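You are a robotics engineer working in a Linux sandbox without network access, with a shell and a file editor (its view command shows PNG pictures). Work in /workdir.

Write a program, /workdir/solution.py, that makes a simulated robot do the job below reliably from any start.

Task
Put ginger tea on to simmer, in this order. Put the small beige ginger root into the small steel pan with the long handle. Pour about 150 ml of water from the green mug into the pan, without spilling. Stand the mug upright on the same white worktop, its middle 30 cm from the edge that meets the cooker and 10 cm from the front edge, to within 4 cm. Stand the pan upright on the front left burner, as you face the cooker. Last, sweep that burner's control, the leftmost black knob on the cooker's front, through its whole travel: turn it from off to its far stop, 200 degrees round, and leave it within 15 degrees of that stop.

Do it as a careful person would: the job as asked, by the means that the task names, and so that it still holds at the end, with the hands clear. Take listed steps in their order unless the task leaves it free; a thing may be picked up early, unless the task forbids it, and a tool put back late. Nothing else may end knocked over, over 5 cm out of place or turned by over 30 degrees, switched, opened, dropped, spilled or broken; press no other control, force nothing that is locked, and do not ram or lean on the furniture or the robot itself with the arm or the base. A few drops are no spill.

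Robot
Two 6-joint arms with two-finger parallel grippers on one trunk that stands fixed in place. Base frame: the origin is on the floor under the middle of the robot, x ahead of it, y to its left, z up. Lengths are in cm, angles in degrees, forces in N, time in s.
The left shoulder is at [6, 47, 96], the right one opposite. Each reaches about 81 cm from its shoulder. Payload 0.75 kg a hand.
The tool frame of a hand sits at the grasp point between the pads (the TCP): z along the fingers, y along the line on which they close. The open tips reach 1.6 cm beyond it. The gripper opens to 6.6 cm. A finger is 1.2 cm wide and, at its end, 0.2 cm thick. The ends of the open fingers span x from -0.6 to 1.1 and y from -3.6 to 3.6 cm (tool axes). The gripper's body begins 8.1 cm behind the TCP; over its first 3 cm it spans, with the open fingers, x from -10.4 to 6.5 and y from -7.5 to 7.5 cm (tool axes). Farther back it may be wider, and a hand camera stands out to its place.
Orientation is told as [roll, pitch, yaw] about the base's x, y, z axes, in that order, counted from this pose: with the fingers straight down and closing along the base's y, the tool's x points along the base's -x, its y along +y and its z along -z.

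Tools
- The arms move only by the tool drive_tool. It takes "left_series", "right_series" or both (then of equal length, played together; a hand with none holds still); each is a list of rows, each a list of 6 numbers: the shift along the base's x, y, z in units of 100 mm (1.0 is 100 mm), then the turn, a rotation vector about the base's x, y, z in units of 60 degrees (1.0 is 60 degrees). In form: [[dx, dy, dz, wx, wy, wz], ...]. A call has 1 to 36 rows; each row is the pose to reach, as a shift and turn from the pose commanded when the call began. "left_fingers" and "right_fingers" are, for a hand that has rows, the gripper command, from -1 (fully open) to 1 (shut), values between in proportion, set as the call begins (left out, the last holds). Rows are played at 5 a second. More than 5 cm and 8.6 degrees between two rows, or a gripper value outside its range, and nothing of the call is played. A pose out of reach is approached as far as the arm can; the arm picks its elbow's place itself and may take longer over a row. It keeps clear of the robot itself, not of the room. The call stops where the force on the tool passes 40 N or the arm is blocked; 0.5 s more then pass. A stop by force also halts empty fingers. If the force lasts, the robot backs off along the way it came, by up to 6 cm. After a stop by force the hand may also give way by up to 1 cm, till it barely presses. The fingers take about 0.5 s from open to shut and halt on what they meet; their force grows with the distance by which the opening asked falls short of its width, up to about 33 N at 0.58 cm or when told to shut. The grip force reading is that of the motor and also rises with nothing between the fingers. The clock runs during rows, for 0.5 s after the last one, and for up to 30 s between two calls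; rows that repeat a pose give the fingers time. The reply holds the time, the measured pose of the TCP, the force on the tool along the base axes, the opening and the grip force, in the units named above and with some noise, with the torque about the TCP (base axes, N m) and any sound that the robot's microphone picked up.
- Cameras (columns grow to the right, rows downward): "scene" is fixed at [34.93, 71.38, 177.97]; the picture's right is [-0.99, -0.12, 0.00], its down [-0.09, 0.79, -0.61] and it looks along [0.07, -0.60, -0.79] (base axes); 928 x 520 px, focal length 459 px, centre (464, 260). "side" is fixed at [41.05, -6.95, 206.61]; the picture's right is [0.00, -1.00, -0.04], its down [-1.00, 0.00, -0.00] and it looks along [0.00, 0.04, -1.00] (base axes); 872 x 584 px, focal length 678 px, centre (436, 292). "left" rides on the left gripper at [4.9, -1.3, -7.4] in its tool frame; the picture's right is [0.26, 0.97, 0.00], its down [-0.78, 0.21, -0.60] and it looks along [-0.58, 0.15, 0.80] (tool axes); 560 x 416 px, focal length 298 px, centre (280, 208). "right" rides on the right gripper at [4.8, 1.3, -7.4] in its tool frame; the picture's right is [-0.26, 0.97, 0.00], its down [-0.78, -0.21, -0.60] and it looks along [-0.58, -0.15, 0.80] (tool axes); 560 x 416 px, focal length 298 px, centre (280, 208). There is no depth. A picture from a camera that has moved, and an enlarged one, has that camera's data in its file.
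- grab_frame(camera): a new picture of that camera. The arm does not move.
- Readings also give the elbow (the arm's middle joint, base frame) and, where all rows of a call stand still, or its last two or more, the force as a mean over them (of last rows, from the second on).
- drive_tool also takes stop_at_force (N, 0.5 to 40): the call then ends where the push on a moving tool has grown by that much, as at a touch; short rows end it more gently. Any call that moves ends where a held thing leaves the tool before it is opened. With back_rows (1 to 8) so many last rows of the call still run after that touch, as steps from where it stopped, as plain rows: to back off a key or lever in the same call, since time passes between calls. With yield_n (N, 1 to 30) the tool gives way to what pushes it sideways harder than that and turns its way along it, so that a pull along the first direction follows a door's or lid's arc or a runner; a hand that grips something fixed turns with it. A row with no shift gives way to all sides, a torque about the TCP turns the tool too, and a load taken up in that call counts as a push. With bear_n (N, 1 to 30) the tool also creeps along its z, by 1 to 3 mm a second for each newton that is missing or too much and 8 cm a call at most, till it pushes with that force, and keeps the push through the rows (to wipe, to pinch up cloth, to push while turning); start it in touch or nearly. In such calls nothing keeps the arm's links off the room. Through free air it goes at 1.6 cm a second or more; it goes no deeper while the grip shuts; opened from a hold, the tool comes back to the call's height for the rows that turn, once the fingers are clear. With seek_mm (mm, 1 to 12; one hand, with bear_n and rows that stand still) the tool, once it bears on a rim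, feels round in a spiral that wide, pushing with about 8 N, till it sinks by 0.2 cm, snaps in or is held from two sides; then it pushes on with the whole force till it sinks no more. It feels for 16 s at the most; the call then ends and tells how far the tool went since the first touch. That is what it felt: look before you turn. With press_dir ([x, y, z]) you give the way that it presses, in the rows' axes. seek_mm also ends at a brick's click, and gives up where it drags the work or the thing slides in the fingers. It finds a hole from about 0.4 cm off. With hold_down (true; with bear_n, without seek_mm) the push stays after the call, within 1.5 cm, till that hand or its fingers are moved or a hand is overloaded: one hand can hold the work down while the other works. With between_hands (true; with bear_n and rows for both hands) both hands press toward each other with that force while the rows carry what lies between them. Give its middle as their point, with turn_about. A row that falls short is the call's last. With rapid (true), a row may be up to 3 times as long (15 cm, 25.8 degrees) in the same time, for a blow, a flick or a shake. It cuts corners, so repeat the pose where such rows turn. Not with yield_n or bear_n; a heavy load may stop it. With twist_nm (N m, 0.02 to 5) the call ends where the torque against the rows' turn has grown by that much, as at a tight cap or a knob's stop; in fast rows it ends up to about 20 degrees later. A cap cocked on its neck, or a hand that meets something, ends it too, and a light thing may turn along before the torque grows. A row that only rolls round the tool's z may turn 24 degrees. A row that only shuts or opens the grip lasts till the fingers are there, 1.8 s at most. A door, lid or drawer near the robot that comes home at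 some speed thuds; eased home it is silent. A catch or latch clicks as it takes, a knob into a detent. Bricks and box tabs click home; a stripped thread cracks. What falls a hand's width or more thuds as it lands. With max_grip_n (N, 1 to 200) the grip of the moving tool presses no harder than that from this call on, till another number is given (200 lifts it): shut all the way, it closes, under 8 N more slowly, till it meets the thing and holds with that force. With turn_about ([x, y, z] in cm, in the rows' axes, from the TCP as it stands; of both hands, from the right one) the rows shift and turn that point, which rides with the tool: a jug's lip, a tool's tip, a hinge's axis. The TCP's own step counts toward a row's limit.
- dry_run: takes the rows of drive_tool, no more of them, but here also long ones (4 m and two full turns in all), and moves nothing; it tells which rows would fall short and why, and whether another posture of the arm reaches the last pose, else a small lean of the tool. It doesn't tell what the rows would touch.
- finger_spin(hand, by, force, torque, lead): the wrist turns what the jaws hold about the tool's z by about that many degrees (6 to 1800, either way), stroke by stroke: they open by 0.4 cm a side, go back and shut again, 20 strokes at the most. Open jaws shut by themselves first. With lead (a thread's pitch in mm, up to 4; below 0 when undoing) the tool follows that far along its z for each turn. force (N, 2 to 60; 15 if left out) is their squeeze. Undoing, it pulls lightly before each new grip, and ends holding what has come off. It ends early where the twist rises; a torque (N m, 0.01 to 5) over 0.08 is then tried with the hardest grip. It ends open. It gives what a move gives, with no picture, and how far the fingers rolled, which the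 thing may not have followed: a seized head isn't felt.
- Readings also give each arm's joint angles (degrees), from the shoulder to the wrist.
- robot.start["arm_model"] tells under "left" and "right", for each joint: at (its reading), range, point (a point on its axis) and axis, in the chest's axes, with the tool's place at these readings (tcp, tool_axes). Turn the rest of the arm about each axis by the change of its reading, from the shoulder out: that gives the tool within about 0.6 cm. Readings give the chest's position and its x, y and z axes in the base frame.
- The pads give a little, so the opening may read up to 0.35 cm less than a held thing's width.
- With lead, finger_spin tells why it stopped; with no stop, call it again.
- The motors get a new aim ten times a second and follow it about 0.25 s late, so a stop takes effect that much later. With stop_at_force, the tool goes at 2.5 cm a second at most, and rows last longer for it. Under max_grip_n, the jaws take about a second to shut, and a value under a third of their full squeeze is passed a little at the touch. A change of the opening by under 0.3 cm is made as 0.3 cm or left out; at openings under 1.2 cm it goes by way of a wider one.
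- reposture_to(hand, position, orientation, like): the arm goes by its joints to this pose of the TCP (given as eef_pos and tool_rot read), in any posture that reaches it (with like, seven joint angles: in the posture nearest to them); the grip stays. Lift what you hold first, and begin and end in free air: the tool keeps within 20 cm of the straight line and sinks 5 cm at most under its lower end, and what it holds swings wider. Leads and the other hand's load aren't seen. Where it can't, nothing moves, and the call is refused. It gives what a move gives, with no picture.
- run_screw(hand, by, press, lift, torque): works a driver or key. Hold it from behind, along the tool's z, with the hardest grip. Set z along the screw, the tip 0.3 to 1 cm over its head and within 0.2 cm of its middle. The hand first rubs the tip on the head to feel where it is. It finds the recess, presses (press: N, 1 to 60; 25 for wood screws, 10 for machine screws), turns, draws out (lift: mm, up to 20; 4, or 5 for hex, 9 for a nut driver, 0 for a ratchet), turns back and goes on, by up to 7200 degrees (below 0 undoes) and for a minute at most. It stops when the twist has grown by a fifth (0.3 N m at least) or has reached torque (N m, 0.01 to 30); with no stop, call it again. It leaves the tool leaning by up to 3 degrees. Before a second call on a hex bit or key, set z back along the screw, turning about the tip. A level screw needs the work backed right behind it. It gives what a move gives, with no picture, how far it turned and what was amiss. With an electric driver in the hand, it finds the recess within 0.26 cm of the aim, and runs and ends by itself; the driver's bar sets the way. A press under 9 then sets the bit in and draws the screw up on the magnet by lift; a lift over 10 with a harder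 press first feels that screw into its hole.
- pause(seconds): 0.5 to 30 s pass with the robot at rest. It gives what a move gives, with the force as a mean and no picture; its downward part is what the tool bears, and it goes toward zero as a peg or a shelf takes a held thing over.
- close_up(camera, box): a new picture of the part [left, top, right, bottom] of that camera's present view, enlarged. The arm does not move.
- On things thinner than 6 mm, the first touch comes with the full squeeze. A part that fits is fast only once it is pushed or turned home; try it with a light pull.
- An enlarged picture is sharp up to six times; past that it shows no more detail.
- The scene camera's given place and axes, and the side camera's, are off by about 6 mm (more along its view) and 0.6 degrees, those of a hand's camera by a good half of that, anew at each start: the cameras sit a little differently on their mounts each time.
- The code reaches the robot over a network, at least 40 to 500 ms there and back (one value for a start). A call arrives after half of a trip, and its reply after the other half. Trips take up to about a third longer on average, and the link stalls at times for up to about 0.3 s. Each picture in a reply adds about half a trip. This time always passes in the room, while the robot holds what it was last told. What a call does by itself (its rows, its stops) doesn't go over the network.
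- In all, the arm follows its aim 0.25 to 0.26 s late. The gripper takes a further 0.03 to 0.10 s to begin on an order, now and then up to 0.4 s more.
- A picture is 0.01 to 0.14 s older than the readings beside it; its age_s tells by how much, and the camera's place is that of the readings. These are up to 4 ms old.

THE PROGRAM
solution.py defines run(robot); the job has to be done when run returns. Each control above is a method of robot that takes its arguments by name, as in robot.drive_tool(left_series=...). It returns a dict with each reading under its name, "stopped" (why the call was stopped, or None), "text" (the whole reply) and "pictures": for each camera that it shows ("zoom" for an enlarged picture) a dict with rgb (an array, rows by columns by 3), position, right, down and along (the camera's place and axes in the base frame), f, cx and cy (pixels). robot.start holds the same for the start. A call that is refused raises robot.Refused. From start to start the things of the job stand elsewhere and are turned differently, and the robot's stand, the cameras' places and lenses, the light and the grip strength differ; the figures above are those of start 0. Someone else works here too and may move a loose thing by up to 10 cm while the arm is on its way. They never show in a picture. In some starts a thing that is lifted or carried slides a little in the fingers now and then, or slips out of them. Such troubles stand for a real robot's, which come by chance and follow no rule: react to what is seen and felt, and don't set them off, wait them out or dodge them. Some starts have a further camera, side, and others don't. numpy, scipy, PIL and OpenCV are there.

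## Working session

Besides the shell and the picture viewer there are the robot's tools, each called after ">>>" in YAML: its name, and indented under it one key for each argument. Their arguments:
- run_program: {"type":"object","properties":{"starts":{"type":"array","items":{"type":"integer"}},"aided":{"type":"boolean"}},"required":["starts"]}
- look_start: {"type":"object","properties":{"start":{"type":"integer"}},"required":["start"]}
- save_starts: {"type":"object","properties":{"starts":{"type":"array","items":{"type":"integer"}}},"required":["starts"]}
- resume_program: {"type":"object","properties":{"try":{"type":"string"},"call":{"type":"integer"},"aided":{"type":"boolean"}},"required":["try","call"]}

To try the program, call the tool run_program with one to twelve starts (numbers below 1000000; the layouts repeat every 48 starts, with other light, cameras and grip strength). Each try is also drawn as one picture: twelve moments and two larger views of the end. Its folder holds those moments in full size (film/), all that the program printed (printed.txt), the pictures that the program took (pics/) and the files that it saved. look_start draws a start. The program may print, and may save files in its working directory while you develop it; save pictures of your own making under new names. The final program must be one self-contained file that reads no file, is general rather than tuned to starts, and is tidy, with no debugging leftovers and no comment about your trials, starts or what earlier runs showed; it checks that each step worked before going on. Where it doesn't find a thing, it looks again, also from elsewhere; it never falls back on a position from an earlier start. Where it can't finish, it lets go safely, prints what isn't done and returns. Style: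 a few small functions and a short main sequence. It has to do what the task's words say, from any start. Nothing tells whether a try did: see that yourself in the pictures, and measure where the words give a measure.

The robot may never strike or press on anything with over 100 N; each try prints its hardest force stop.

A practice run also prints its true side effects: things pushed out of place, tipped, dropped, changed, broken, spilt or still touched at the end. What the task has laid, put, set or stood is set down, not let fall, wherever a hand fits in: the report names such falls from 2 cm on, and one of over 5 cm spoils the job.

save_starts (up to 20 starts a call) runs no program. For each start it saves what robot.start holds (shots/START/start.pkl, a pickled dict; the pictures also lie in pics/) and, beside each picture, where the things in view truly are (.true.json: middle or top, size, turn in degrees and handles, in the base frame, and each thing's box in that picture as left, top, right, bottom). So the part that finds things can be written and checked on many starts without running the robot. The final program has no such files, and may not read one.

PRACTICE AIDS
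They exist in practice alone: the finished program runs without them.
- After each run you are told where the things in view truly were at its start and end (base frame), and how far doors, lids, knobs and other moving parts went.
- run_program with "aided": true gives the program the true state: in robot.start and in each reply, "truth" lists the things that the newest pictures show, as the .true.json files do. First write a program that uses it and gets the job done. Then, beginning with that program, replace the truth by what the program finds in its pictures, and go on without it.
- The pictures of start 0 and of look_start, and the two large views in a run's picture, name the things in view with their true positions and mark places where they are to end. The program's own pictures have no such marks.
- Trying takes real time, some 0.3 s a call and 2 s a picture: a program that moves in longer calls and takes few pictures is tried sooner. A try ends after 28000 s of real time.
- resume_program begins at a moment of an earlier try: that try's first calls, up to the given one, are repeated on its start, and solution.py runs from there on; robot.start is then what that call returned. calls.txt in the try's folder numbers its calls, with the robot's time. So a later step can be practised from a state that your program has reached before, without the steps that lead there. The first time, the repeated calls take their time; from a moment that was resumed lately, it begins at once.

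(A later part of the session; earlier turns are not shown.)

View /workdir/dev/o71.png

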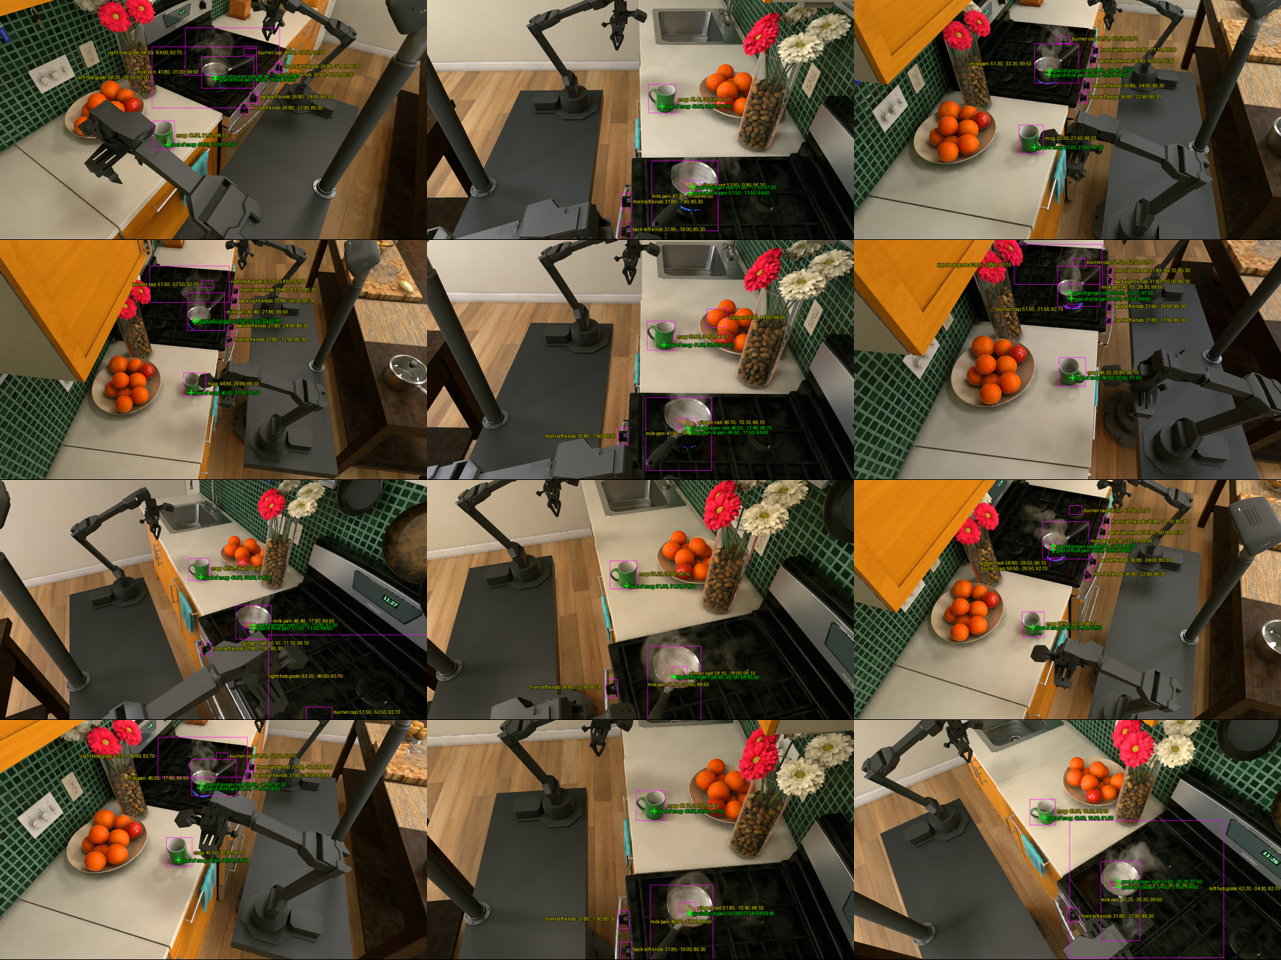

